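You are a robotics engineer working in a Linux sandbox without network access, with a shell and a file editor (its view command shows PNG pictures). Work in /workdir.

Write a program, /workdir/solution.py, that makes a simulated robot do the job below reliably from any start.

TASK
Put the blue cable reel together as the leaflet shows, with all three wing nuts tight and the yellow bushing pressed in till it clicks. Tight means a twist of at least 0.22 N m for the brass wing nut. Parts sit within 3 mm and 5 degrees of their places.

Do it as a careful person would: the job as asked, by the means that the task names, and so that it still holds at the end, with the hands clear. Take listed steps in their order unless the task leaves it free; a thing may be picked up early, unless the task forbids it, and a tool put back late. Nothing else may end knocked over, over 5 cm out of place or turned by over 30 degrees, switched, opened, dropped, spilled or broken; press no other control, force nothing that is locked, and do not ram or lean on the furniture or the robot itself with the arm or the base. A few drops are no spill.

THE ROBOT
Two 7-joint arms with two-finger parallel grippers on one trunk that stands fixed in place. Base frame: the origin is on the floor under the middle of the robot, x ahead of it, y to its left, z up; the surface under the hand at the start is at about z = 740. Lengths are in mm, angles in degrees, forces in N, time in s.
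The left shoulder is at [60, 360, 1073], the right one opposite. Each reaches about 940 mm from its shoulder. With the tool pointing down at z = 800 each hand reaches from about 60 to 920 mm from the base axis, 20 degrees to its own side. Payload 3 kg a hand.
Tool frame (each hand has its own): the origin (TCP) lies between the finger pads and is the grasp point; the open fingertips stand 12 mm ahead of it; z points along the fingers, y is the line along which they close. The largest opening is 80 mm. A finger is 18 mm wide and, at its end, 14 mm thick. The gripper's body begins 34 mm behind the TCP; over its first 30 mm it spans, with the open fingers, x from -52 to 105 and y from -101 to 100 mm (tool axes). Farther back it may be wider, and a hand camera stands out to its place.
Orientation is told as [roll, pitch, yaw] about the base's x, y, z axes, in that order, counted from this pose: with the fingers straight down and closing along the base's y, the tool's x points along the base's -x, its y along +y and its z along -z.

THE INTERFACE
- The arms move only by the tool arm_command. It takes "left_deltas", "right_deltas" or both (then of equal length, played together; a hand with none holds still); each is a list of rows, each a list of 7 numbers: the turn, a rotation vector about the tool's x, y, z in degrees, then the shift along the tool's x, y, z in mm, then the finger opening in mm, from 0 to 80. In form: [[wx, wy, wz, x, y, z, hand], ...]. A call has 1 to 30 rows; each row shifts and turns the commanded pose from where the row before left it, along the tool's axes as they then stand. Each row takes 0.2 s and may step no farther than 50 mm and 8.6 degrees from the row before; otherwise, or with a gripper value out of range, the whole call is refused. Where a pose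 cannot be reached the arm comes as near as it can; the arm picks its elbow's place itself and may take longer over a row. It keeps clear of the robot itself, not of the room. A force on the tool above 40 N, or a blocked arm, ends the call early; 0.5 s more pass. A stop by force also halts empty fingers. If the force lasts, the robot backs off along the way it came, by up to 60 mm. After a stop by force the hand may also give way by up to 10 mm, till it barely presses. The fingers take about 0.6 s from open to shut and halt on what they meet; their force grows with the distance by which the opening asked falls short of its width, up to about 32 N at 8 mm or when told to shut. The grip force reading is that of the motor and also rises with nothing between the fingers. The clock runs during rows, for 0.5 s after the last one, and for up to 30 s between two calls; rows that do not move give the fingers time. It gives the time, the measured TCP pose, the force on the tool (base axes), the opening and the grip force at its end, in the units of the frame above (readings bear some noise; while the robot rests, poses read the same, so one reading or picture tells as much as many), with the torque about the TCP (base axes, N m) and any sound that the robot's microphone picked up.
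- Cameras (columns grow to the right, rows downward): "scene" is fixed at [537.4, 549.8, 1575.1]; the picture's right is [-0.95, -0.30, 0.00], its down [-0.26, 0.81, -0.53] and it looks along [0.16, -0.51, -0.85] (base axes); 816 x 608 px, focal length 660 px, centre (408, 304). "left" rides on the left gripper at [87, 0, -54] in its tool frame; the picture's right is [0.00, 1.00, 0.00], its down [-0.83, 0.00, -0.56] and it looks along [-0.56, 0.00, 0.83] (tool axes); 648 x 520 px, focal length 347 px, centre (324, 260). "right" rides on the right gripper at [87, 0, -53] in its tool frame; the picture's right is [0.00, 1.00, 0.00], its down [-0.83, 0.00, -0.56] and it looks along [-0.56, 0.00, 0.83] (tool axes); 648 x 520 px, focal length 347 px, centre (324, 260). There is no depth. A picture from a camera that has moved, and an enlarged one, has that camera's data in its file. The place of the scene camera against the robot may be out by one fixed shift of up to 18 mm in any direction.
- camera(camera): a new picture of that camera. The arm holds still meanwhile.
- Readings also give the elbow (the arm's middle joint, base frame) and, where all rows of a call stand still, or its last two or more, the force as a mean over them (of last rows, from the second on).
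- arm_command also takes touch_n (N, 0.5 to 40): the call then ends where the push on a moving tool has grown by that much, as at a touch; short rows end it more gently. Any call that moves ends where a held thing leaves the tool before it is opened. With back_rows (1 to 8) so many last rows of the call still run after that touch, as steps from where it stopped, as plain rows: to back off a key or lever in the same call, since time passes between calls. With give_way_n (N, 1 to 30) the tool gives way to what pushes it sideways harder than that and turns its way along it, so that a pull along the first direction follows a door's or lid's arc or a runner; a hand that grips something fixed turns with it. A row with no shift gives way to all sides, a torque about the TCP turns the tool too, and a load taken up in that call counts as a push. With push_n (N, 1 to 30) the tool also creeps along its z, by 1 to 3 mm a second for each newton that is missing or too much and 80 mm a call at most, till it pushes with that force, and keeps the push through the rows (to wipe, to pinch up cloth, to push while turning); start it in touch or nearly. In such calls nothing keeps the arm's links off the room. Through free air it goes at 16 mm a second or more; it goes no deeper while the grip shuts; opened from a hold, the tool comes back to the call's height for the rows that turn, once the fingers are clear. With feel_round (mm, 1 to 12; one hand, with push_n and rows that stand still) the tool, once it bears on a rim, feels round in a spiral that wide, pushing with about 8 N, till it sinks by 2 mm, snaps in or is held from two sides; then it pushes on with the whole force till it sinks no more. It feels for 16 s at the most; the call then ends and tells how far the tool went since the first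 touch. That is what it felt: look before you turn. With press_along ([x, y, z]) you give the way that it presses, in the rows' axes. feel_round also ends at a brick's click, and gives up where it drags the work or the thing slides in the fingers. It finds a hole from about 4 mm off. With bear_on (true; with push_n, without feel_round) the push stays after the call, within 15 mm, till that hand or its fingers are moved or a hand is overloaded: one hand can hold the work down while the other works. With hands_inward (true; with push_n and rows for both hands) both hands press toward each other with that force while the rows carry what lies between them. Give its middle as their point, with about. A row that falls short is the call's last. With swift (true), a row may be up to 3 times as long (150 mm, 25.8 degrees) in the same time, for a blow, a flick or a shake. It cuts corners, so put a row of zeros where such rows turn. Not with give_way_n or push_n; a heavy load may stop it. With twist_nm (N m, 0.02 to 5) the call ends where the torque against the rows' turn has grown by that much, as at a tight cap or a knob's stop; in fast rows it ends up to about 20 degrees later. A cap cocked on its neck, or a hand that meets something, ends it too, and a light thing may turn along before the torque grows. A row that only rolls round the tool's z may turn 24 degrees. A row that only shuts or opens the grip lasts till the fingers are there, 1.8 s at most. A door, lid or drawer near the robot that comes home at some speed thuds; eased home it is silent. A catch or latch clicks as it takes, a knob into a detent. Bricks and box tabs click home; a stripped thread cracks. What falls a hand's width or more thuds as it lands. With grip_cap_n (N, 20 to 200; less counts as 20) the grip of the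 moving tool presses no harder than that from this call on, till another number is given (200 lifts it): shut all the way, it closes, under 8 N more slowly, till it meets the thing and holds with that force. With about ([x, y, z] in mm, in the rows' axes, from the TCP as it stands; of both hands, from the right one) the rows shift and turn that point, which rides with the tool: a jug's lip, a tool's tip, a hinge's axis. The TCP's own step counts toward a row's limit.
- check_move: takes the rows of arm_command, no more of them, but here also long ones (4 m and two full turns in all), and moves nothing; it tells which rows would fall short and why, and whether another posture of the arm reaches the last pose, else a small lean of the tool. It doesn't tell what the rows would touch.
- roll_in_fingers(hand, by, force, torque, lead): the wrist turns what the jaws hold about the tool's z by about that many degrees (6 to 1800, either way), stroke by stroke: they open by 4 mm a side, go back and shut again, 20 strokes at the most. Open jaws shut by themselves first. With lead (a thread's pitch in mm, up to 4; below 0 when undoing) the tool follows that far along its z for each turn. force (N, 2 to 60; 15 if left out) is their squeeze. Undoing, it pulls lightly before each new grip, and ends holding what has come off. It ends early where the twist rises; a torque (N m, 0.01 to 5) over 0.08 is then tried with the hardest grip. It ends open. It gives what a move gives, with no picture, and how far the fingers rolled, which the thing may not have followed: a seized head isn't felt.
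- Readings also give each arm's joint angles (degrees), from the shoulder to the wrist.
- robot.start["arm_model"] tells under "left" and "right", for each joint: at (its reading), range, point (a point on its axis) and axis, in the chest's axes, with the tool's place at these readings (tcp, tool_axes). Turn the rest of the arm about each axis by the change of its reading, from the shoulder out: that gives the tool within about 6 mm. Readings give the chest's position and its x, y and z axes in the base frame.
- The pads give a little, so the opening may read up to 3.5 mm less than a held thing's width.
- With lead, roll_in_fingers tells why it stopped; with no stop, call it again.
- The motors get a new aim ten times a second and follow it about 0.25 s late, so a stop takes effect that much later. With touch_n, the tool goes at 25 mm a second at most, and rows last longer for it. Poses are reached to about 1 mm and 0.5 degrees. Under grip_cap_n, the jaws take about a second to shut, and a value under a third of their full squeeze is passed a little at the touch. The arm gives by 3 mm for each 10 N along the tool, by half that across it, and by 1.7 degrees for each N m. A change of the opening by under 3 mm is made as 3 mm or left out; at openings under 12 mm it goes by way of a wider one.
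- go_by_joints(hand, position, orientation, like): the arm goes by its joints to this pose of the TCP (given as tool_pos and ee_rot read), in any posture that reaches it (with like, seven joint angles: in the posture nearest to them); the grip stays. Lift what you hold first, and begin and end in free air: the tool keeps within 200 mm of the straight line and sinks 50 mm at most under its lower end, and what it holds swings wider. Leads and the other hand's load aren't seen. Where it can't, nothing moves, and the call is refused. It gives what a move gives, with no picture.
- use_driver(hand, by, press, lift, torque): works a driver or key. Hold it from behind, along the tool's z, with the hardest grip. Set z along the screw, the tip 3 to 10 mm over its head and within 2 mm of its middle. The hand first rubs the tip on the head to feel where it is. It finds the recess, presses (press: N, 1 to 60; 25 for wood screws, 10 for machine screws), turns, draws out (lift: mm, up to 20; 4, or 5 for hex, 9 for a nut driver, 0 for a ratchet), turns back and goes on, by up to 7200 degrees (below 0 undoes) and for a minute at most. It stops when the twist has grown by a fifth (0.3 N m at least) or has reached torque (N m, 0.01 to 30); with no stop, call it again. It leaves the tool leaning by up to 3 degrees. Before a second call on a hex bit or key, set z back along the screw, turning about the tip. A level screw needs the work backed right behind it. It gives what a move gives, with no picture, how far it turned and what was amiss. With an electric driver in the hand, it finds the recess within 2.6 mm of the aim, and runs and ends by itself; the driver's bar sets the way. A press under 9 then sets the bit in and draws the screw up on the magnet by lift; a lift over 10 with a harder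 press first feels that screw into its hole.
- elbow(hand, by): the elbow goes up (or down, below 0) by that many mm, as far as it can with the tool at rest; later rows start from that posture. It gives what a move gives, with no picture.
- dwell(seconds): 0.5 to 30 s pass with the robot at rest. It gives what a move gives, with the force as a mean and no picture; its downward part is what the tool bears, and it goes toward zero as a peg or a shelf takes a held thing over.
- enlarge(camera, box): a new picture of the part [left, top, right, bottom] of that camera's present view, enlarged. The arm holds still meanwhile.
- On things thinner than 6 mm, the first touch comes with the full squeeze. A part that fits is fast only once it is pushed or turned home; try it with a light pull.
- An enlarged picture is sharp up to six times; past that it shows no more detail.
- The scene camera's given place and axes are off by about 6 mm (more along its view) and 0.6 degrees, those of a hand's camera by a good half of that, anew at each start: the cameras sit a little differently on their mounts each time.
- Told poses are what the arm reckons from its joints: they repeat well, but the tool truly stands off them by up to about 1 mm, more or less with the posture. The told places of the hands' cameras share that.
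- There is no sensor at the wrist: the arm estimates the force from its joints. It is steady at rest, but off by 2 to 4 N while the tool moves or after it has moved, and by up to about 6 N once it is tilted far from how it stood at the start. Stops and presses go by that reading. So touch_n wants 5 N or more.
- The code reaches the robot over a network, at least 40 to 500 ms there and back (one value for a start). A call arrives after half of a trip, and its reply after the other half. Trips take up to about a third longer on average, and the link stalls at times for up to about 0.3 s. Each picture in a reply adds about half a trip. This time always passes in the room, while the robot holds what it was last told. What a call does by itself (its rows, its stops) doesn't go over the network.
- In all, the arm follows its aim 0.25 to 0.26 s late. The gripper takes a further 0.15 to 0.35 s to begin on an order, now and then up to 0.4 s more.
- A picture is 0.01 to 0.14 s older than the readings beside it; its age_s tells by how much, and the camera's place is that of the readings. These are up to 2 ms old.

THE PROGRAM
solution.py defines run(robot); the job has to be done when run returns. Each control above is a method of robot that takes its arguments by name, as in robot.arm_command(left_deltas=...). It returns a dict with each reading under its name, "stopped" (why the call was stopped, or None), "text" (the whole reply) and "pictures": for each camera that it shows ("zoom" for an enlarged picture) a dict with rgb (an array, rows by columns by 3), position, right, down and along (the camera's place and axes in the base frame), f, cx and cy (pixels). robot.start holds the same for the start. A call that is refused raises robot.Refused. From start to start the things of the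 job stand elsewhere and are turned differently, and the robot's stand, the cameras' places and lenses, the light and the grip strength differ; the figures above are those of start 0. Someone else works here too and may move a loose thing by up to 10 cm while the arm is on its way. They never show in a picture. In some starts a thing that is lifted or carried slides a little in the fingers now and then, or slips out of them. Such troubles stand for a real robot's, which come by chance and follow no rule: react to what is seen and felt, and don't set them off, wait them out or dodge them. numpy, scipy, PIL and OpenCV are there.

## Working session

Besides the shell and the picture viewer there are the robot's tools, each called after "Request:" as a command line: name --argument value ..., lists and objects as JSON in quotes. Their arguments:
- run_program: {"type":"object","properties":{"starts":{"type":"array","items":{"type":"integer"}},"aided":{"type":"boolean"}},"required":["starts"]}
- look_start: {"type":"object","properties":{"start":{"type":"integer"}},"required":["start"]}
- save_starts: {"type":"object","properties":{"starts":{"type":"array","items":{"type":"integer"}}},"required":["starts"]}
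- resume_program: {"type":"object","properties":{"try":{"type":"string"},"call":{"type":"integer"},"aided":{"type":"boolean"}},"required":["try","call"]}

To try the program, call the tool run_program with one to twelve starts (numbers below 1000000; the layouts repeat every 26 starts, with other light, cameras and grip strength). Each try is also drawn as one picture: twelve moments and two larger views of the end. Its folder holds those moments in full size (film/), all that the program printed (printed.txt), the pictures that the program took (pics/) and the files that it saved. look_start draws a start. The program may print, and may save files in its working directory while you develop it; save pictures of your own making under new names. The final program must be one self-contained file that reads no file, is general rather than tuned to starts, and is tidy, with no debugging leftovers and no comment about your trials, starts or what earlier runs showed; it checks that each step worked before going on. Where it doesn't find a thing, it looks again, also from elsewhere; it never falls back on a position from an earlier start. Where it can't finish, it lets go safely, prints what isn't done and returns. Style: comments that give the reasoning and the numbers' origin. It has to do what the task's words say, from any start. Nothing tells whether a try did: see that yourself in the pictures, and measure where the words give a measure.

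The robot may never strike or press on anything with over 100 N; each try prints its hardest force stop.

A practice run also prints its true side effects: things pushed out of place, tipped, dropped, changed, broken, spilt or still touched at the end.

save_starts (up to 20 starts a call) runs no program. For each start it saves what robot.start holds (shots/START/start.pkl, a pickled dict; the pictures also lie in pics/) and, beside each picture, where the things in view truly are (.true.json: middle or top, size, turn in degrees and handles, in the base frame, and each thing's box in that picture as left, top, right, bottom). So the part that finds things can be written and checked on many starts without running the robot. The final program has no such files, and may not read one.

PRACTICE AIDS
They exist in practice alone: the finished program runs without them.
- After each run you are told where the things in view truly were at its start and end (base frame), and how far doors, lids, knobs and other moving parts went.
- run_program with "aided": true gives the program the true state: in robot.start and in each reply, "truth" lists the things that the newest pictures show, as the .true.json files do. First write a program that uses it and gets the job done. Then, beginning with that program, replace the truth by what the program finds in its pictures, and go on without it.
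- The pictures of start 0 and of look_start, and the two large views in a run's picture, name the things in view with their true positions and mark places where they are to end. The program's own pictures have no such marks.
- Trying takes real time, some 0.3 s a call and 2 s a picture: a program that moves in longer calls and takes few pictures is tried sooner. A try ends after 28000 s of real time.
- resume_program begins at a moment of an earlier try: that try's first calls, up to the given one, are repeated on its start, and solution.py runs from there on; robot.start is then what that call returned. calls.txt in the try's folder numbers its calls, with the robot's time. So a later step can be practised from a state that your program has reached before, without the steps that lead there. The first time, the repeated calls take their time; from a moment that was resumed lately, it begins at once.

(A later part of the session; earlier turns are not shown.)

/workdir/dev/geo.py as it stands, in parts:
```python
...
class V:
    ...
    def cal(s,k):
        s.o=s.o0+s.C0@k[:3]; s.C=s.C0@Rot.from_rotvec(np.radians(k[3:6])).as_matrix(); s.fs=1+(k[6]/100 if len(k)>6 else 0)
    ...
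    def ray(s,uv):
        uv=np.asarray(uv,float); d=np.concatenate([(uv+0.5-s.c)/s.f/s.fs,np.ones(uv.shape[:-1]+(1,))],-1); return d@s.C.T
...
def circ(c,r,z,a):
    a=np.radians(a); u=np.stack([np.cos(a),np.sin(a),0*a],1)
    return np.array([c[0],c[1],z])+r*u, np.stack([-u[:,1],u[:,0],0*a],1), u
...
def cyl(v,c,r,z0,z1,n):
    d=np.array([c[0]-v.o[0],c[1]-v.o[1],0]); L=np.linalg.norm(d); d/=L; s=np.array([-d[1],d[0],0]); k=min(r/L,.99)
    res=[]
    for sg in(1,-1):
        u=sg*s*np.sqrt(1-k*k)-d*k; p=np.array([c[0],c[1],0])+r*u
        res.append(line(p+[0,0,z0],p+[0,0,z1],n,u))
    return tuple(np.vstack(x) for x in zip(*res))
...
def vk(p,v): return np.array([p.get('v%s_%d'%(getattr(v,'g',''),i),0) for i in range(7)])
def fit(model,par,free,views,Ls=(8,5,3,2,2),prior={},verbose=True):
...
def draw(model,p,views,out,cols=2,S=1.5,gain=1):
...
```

View /workdir/pics/lay.png

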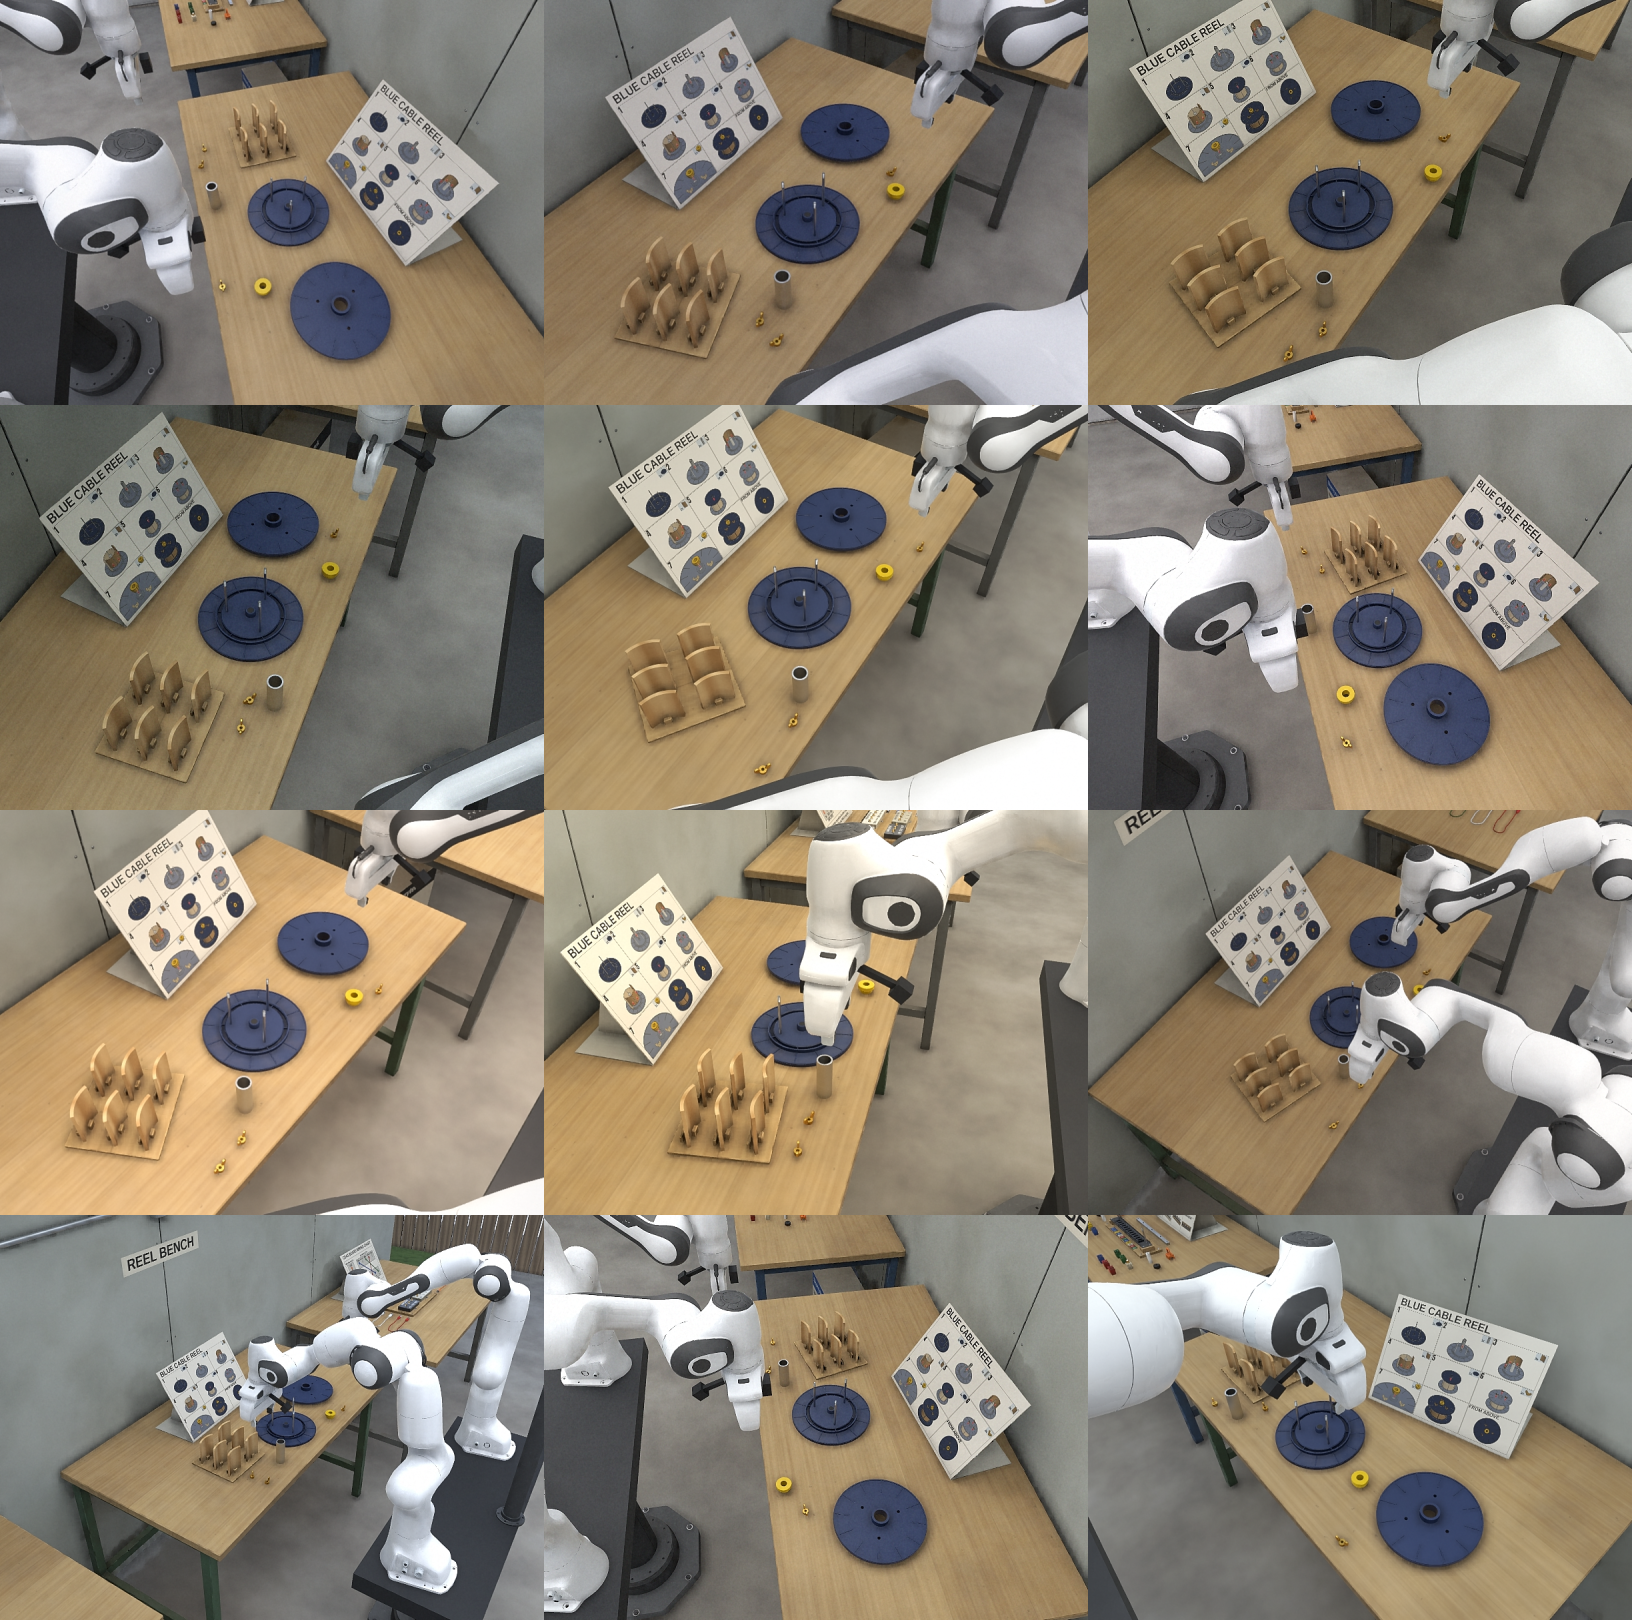

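```bash
cd /workdir; cat dev/mont.py; ls runs/007_start0/pics/*.png | xargs -n1 basename | tr '\n' ' '; echo; ls runs/006_start0/pics/*.png | xargs -n1 basename | tr '\n' ' '; echo; sed -n '/^def run/,$p' runs/007_start0/solution.py; python3 dev/mont.py pics/m.png 4 400 shots/{1,2,3,4,5,6,7,8,9,10,11,12}/pics/000_right.png
```

```text
import sys,numpy as np,cv2
from PIL import Image
out=sys.argv[1]; cols=int(sys.argv[2]); W=int(sys.argv[3]); fs=sys.argv[4:]
ims=[]
for f in fs:
    im=np.array(Image.open(f).convert('RGB')); H=int(W*520/648)
    s=min(W/im.shape[1],H/im.shape[0]); im=cv2.resize(im,None,fx=s,fy=s,interpolation=cv2.INTER_AREA if s<1 else cv2.INTER_CUBIC)
    c=np.zeros((H,W,3),np.uint8); c[:im.shape[0],:im.shape[1]]=im[:H,:W]
    cv2.putText(c,f.split('/')[-1][:-4],(4,14),0,0.5,(255,0,255),1); ims.append(c)
while len(ims)%cols: ims.append(np.zeros_like(ims[0]))
Image.fromarray(np.vstack([np.hstack(ims[i:i+cols]) for i in range(0,len(ims),cols)])).save(out)
000_left.png 000_right.png 000_scene.png 011_left.png 013_left.png 026_left.png 038_left.png 043_left.png 054_left.png 059_left.png 071_left.png 076_left.png 087_left.png 092_left.png 104_left.png 109_left.png 120_left.png 124_left.png 128_left.png 131_right.png 135_right.png 137_right.png 141_right.png 142_zoom.png 143_zoom.png 144_zoom.png 146_scene.png 149_right.png 150_zoom.png 151_zoom.png 153_right.png 157_right.png 
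000_left.png 000_right.png 000_scene.png 011_left.png 014_left.png 016_left.png 017_zoom.png 020_left.png 021_zoom.png 024_left.png 025_zoom.png 029_left.png 030_zoom.png 035_left.png 039_left.png 040_zoom.png 046_left.png 047_zoom.png 051_left.png 052_zoom.png 057_left.png 061_left.png 062_zoom.png 068_left.png 069_zoom.png 073_left.png 074_zoom.png 079_left.png 083_left.png 084_zoom.png 090_left.png 091_zoom.png 095_left.png 096_zoom.png 101_left.png 105_left.png 106_zoom.png 112_left.png 113_zoom.png 116_left.png 118_zoom.png 122_left.png 126_left.png 127_zoom.png 133_left.png 134_zoom.png 139_left.png 140_zoom.png 144_left.png 148_left.png 149_zoom.png 154_left.png 156_zoom.png 159_left.png 160_zoom.png 165_left.png 168_left.png 
def run(robot):
    L=Arm(robot,'left'); Rr=Arm(robot,'right'); T=robot.start
    Rr.go([520,-420,1000],rpy())
    lf=things(T,'lower reel flange')[0]; c=np.array(lf['centre']); c[2]=0
    rod=c+54*U(lf['yaw']+240)+[0,0,840]
    L.go(rod+[0,0,70],rpy(),grip=30,hold=1); L.go(rod,step=15,hold=1); L.go(grip=0)
    L.go(rod+[-100,-10,0],step=10,hold=1); L.go(grip=30); L.go(L.cp+[0,0,100])
    r=L.look([665,0,790],260,rpy()); lf=things(r,'lower reel flange')[0]; print(lf); c=np.array(lf['centre']); c[2]=0; a=lf['yaw']
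    # tube
    t=np.array(things(T,'axle tube')[0]['centre']); t[2]=823
    L.go(t+[0,0,110],grip=60); L.pic(); L.go(t+[0,0,35],hold=2); L.go(t,step=15,hold=1); L.go(grip=0)
    L.go(t+[0,0,145],hold=2)
    L.go(c+[0,0,968],rpy(0,0,a+120))
    L.go(c+[0,0,870],step=20,hold=2)
    L.go(c+[0,0,830],step=3,touch_n=6)
    L.go(grip=44); L.go(L.cp+[0,0,120]); r=L.pic(); print(things(r,'axle tube'))
    # staves
    st=sorted(things(T,'barrel stave'),key=lambda t:t['centre'][0]); y=a+120
    for k,(s,slot) in enumerate(zip(st,(a+30,a+90,a+150,a+210,a+270,a+330))):
        n=s['yaw']+90; g=np.array(s['centre'])+4*U(n); g[2]=840
        rot=(slot-n+180)%360-180
        gy=n-90 if rot>-100 else n+90
        L.turn_to(g+[-40,0,110],y,gy,grip=30); y=gy
        L.go(g+[0,0,45],hold=2)
        L.go(g,step=15,hold=1); L.go(grip=0)
        L.go(g+[0,0,25],step=8); L.go(g+[-40,0,125],hold=2)
        p=c+71.5*U(slot)
        L.turn_to(p+[0,0,965],y,gy+rot); y=gy+rot
        L.go(p+[0,0,862],step=20,hold=2); L.pic()
        L.go(p+[0,0,830],step=3,touch_n=6)
        L.go(grip=20); L.go(L.cp+[0,0,110]); r=L.pic()
        for t in things(r,'barrel stave')[-1:]:
            d=np.array(t['centre'])-c
            if np.hypot(*d[:2])<100: print('   ',t,np.hypot(*d[:2]))
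    L.turn_to([600,100,960],y,0)
    L.look(c+[0,0,840],200,rpy())
    L.go([500,400,1000])
    r=Rr.look(c+[0,0,840],200,rpy()); lf=things(r,'lower reel flange')[0]; c=np.array(lf['centre']); c[2]=0; a=lf['yaw']; print(r['truth'])
    uf=things(T,'upper reel flange')[0]; u=np.array(uf['centre']); u[2]=0
    y=uf['yaw']+120
    Rr.go(u+[0,0,950],rpy(0,0,y),grip=70); Rr.go(u+[0,0,850],hold=2); Rr.pic(); Rr.go(u+[0,0,763],step=15,hold=1); Rr.pic(); Rr.go(grip=0)
    Rr.go(u+[0,0,800],step=10,hold=2); Rr.pic([74,230,254,380],[394,230,574,380],[224,300,424,520])
    Rr.go(u+[-60,0,900],hold=2); 
    L.look([780,-282,900],400,rpy(-60,0,-90) if 0 else rpy(0,0,0)) if 0 else None
    robot.camera(camera='scene')
    Rr.go(c+[0,0,900],rpy(0,0,a+120),step=30,hold=2); Rr.go(c+[0,0,889],step=5,hold=2); Rr.pic([74,230,254,380],[394,230,574,380])
    Rr.go(c+[0,0,855],step=2,touch_n=8); Rr.pic()
    Rr.go(grip=60); Rr.go(Rr.cp+[0,0,90]); r=Rr.pic(); print(r['truth'])
```

View /workdir/pics/m.png

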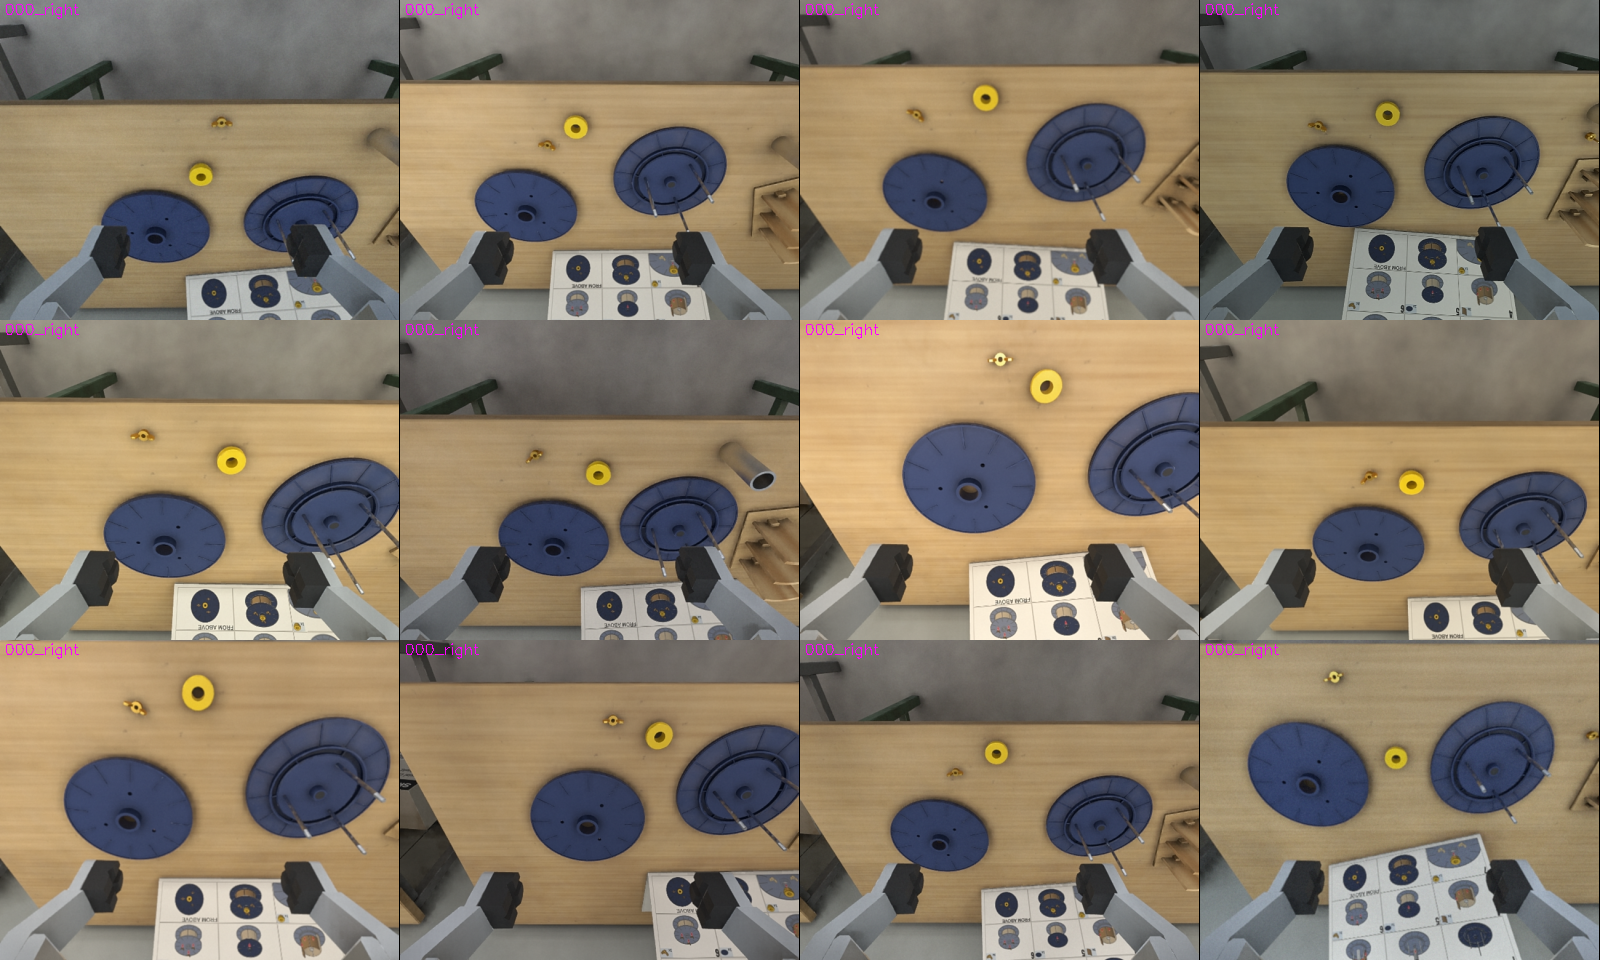

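```bash
cd /workdir; python3 dev/mont.py pics/m.png 3 560 runs/006_start0/pics/{014_left,020_left,024_left,035_left,039_left,046_left,051_left,073_left}.png runs/007_start0/pics/{071_left,104_left,120_left,124_left}.png; cat dev/g3.py | head -60
```

```text
import sys; sys.path.insert(0,'dev')
from geo import *
import pickle
P='runs/004_start0/pics/'
vs=[V(P+n+'_zoom.png') for n in('022','025','029','032','036')]+[V('runs/003_start0/pics/013_zoom.png')]
vw=[V(P+n+'_left.png') for n in('021','024','028','031','035')]+[V('runs/003_start0/pics/012_left.png')]
for i,(a,b) in enumerate(zip(vs,vw)): a.g=b.g=i
A=np.arange(0,360,3.)
def m1(p,v):
    c=(p['x'],p['y']); E=[]; z=p['z']
    a0=np.degrees(np.arctan2(v.o[1]-c[1],v.o[0]-c[0])); d=np.hypot(v.o0[1]-8,v.o0[0]-765)
    a=A[d*np.cos(np.radians(A))<110]+a0
    E.append(('rim',circ(c,p['R'],z+p['hR'],a),'blue',1))
    E.append(('gout',circ(c,p['go'],z+p['hgo'],A+a0),'b',-1))
    E.append(('gin',circ(c,p['gi'],z+p['hgi'],A[abs(A-180)<110]+a0),'b',1))
    E.append(('disc',circ(c,p['rd'],z+p['hd'],A[::4]),'blue',-1))
    for i in range(3):
        t=np.radians(p['a']+120*i); q=(c[0]+p['rr']*np.cos(t),c[1]+p['rr']*np.sin(t))
        E.append(('thr',cyl(v,q,p['rt'],z+110,z+117,5),'b',1))
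        b0=np.degrees(np.arctan2(v.o[1]-q[1],v.o[0]-q[0]))
        E.append(('tip',circ(q,p['rtip'],z+122,b0+np.array([150,165,180,195,210.])),'b',1))
        E.append(('t0',circ(q,p['rt'],z+p['ht'],b0+np.array([-30,-15,0,15,30.])),'b',1))
    return E
p=pickle.load(open('dev/p0.pkl','rb')); p.update(go=75.2,hgo=14,gi=67.3,hgi=15,rd=8.5,hd=33,rtip=2,ht=107,rt=3)
K=['k%d'%i for i in range(6)]; VK=['v%d_%d'%(g,i) for g in range(6) for i in range(6)]
pr={**{k:4 for k in K[:3]},**{k:.5 for k in K[3:]},**{k:(.6 if int(k[-1])<3 else .1) for k in VK}}
p=fit(m1,p,['x','y','a','rr','rt','z','hR','go','hgo','gi','hgi','rd','hd','ht']+K+VK,vs+vw,Ls=(5,4,3,2,2,2),prior=pr,verbose=2)
draw(m1,p,[vs[0],vs[4]],'pics/m.png',S=1.5,gain=1.3)
```

View /workdir/pics/m.png

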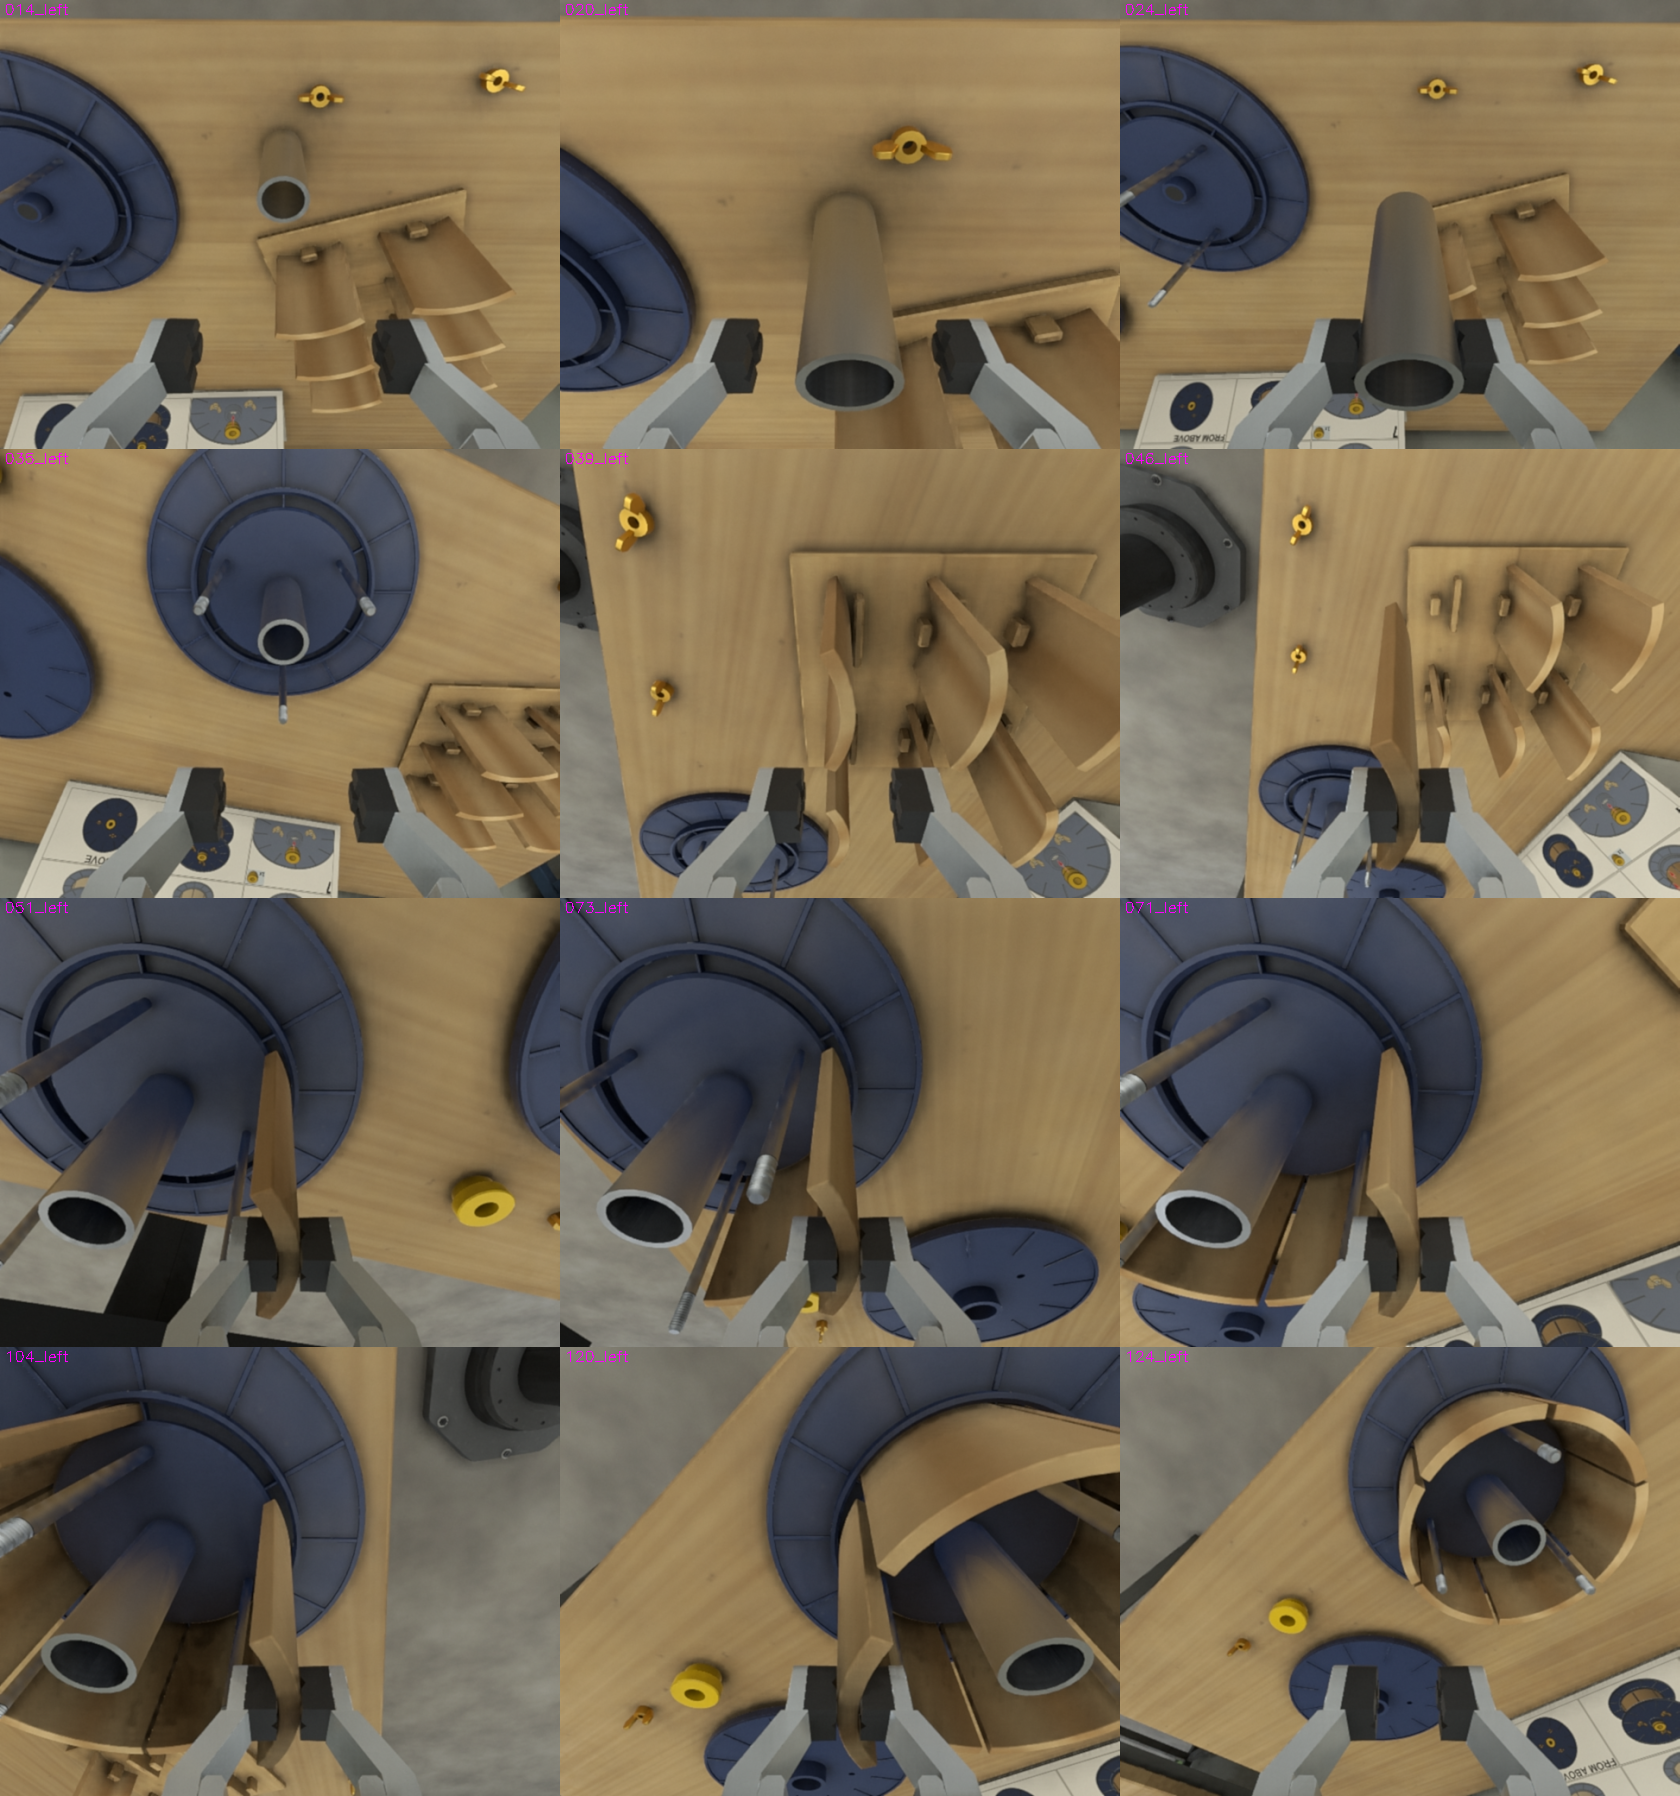

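```bash
cd /workdir; df -h . | tail -1; ls runs/010_start0/pics/*.png | xargs -n1 basename | tr '\n' ' '; ls runs/003_start0/pics/*.png | xargs -n1 basename | tr '\n' ' ';  python3 dev/mont.py pics/m.png 4 430 $(ls runs/010_start0/pics/*zoom.png | head -8) runs/012_start0/pics/{213_zoom,218_zoom,227_zoom,207_zoom}.png runs/007_start0/pics/{135_right,141_right,153_right,157_right}.png
```

```text
/dev/vda        252G  1.6G   80G   2% /
159_right.png 162_right.png 164_right.png 166_right.png 169_zoom.png 171_zoom.png 173_zoom.png 175_right.png 176_zoom.png 179_right.png 180_zoom.png 183_right.png 184_zoom.png 187_right.png 188_zoom.png 190_right.png 191_zoom.png 196_right.png 197_zoom.png 198_right.png 202_right.png 203_zoom.png 210_right.png 211_zoom.png 212_right.png 216_right.png 217_zoom.png 000_left.png 000_right.png 000_scene.png 005_left.png 008_left.png 009_zoom.png 012_left.png 013_zoom.png 014_zoom.png 017_left.png 019_zoom.png 021_left.png 022_zoom.png 026_left.png 027_zoom.png 031_right.png 032_zoom.png 034_right.png 035_zoom.png 
```

View /workdir/pics/m.png

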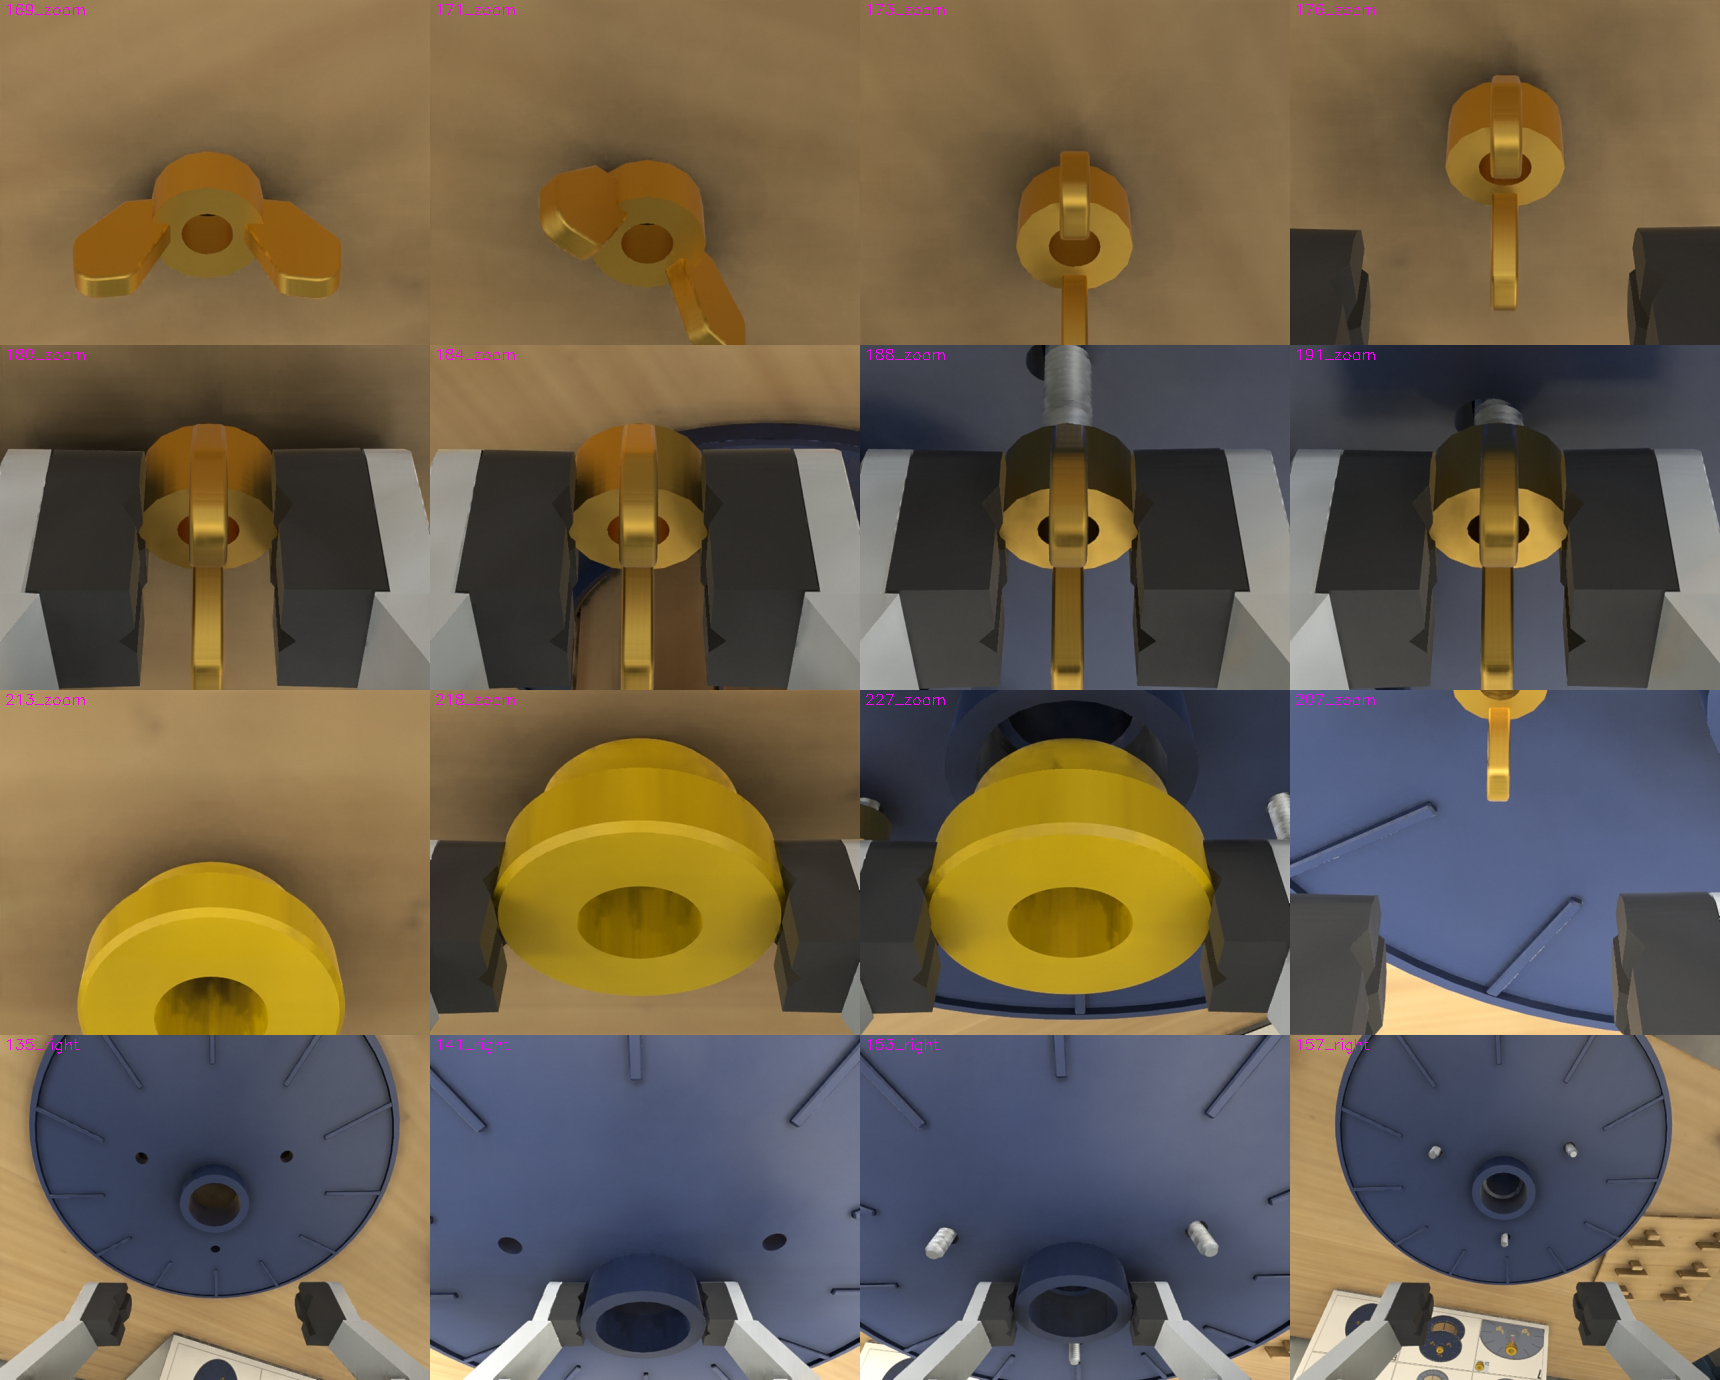

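```bash
cd /workdir; cat > dev/g4.py <<'EOF'
import sys; sys.path.insert(0,'dev')
from geo import *
import pickle
A=np.arange(0,360,5.)
# upper flange + camera calibration of the right hand in start 0
P='runs/007_start0/pics/'
vs=[V(P+'135_right.png'),V(P+'137_right.png'),V('runs/003_start0/pics/031_right.png'),V('runs/003_start0/pics/032_zoom.png'),V(P+'000_right.png')]
for v,g in zip(vs,(0,1,2,2,3)): v.g=g
def m(p,v):
    c=(p['x'],p['y']); E=[]; z=740
    a0=np.degrees(np.arctan2(v.o[1]-c[1],v.o[0]-c[0])); d=np.hypot(v.o0[1]+282,v.o0[0]-829)
    a=A[d*np.cos(np.radians(A))<110]+a0
    E.append(('rim',circ(c,120,z+p['hR'],a),'blue',1))
    E.append(('cin',circ(c,p['ci'],z+31,A[::2]),'b',-1))
    E.append(('cout',circ(c,p['co'],z+31,a0+np.arange(-60,61,10.)),'b',1))
    for i in range(3):
        t=np.radians(p['a']+120*i); q=(c[0]+54*np.cos(t),c[1]+54*np.sin(t))
        E.append(('hole',circ(q,p['rh'],z+p['hp'],A[::6]),'b',-1))
    return E
p=dict(x=829,y=-282,a=-84,hR=17,ci=16.5,co=22.5,rh=4,hp=15.5)
K=['k%d'%i for i in range(6)]; VK=['v%d_%d'%(g,i) for g in range(4) for i in range(6)]
pr={**{k:4 for k in K[:3]},**{k:.5 for k in K[3:]},**{k:(.6 if int(k[-1])<3 else .1) for k in VK}}
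p=fit(m,p,['x','y','a','hR','ci','co','rh','hp']+K+VK,vs,Ls=(14,10,8,5,4,3,2,2,2),prior=pr)
draw(m,p,[vs[0],vs[3]],'pics/m.png',S=1.3,gain=1.3)
k={x:p[x] for x in K}
# nut
P='runs/010_start0/pics/'
vs=[V(P+n+'_zoom.png') for n in('169','171','173','176')]
for i,v in enumerate(vs): v.g=i
def mn(p,v):
    c=(p['x'],p['y']); z=p['z']
    a0=np.degrees(np.arctan2(v.o[1]-c[1],v.o[0]-c[0]))
    return [('bore',circ(c,p['rb'],z+p['h'],A[::3]),'lum',-1),('foot',circ(c,p['r'],z,a0+np.arange(-60,61,10.)),'yel',1),('top',circ(c,p['r'],z+p['h'],a0+np.arange(-70,71,10.)),'lum',1),('side',cyl(v,c,p['r'],z+2,z+6,3),'yel',1)]
q=dict(k,x=585,y=-278,z=740,rb=3.2,r=7.5,h=9)
VK=['v%d_%d'%(g,i) for g in range(4) for i in range(3)]
q=fit(mn,q,['x','y','z','rb','r','h']+VK,vs,Ls=(25,20,15,10,6,4,4),prior={k:.5 for k in VK})
draw(mn,q,vs[:2],'pics/m2.png',S=1.3)
v=vs[0]; v.cal(np.array([q.get('k%d'%i,0) for i in range(7)])+vk(q,v))
u=np.array([np.cos(np.radians(64)),np.sin(np.radians(64)),0]); n=np.array([-u[1],u[0],0]); c=np.array([q['x'],q['y'],q['z']])
if (v.o-c)@n<0: n=-n
for px in [(153,199),(122,201),(80,238),(74,262),(78,278),(128,277),(165,225),(262,199),(292,201),(335,238),(341,262),(336,278),(287,277),(250,225)]:
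    d=v.ray(np.array(px)/.6636); t=(c+1.7*n-v.o)@n/(d@n); X=v.o+t*d-c; print(px,round(X@u,1),round(X[2],1))
# bushing
P='runs/012_start0/pics/'
vs=[V(P+'213_zoom.png'),V(P+'218_zoom.png'),V(P+'210_right.png')]
for i,v in enumerate(vs): v.g=i
def mb(p,v):
    c=(p['x'],p['y']); z=p['z']
    a0=np.degrees(np.arctan2(v.o[1]-c[1],v.o[0]-c[0])); N=a0+np.arange(-50,51,5.)
    return [('bore',circ(c,p['rb'],z+22,A[::2]),'lum',-1),('foot',circ(c,p['rs'],z,N),'yel',1),('far',circ(c,p['rt'],z+22,N+180),'yel',1),('capfoot',circ(c,21,z+p['hc'],a0+np.array([-70,-65,-60,-55,55,60,65,70.])),'yel',1),('side',cyl(v,c,21,z+14,z+20,4),'yel',1)]
q=dict(k,x=652,y=-250,z=740,rb=9,rs=16,rt=20.5,hc=12)
VK=['v%d_%d'%(g,i) for g in range(3) for i in range(3)]
q=fit(mb,q,['x','y','z','rb','rs','rt','hc']+VK,vs,Ls=(20,15,10,6,4,4),prior={k:.5 for k in VK})
draw(mb,q,vs[:2],'pics/m3.png',S=1.3)
Image.fromarray(np.vstack([np.array(Image.open('pics/%s.png'%f)) for f in('m','m2','m3')])).save('pics/m.png')
EOF
python3 dev/g4.py
```

```text
x=828.08(0.90) y=-283.28(0.55) a=-83.48(0.16) hR=16.48(0.09) ci=16.99(0.02) co=22.60(0.04) rh=4.03(0.02) hp=14.95(0.04) k0=0.13(0.82) k1=-0.91(0.68) k2=6.44(0.47) k3=0.33(0.04) k4=-0.07(0.09) k5=0.12(0.13)
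   rim 279 ok 0.42 inl 0.42 med 0.02 mad 0.10
   cin 180 ok 0.80 inl 0.80 med 0.05 mad 0.13
   cout 65 ok 0.80 inl 0.80 med -0.04 mad 0.12
   hole 180 ok 0.74 inl 0.66 med 0.28 mad 0.42
x=584.34(0.15) y=-277.97(0.13) z=739.22(0.23) rb=3.37(0.01) r=7.56(0.02) h=8.10(0.03)
   bore 96 ok 0.73 inl 0.68 med -0.01 mad 0.08
   foot 52 ok 0.69 inl 0.60 med 0.04 mad 0.30
   top 60 ok 0.48 inl 0.40 med 0.05 mad 0.34
   side 24 ok 0.67 inl 0.50 med -0.07 mad 0.56
(153, 199) -9.2 -2.2
(122, 201) -13.5 -1.8
(80, 238) -18.4 6.3
(74, 262) -18.7 11.1
(78, 278) -17.8 14.2
(128, 277) -11.6 14.1
(165, 225) -7.3 3.6
(262, 199) 6.0 -2.1
(292, 201) 10.1 -1.6
(335, 238) 15.3 6.5
(341, 262) 15.5 11.3
(336, 278) 14.5 14.4
(287, 277) 8.4 14.2
(250, 225) 4.1 3.7
x=649.49(0.12) y=-250.12(0.12) z=740.33(0.14) rb=8.96(0.01) rs=15.40(0.02) rt=20.04(0.03) hc=11.67(0.06)
   bore 108 ok 0.86 inl 0.86 med 0.07 mad 0.20
   foot 63 ok 0.81 inl 0.44 med -0.67 mad 0.67
   far 63 ok 0.67 inl 0.67 med -0.04 mad 0.10
   capfoot 24 ok 1.00 inl 1.00 med 0.13 mad 0.25
   side 24 ok 1.00 inl 0.88 med -0.17 mad 0.27
```

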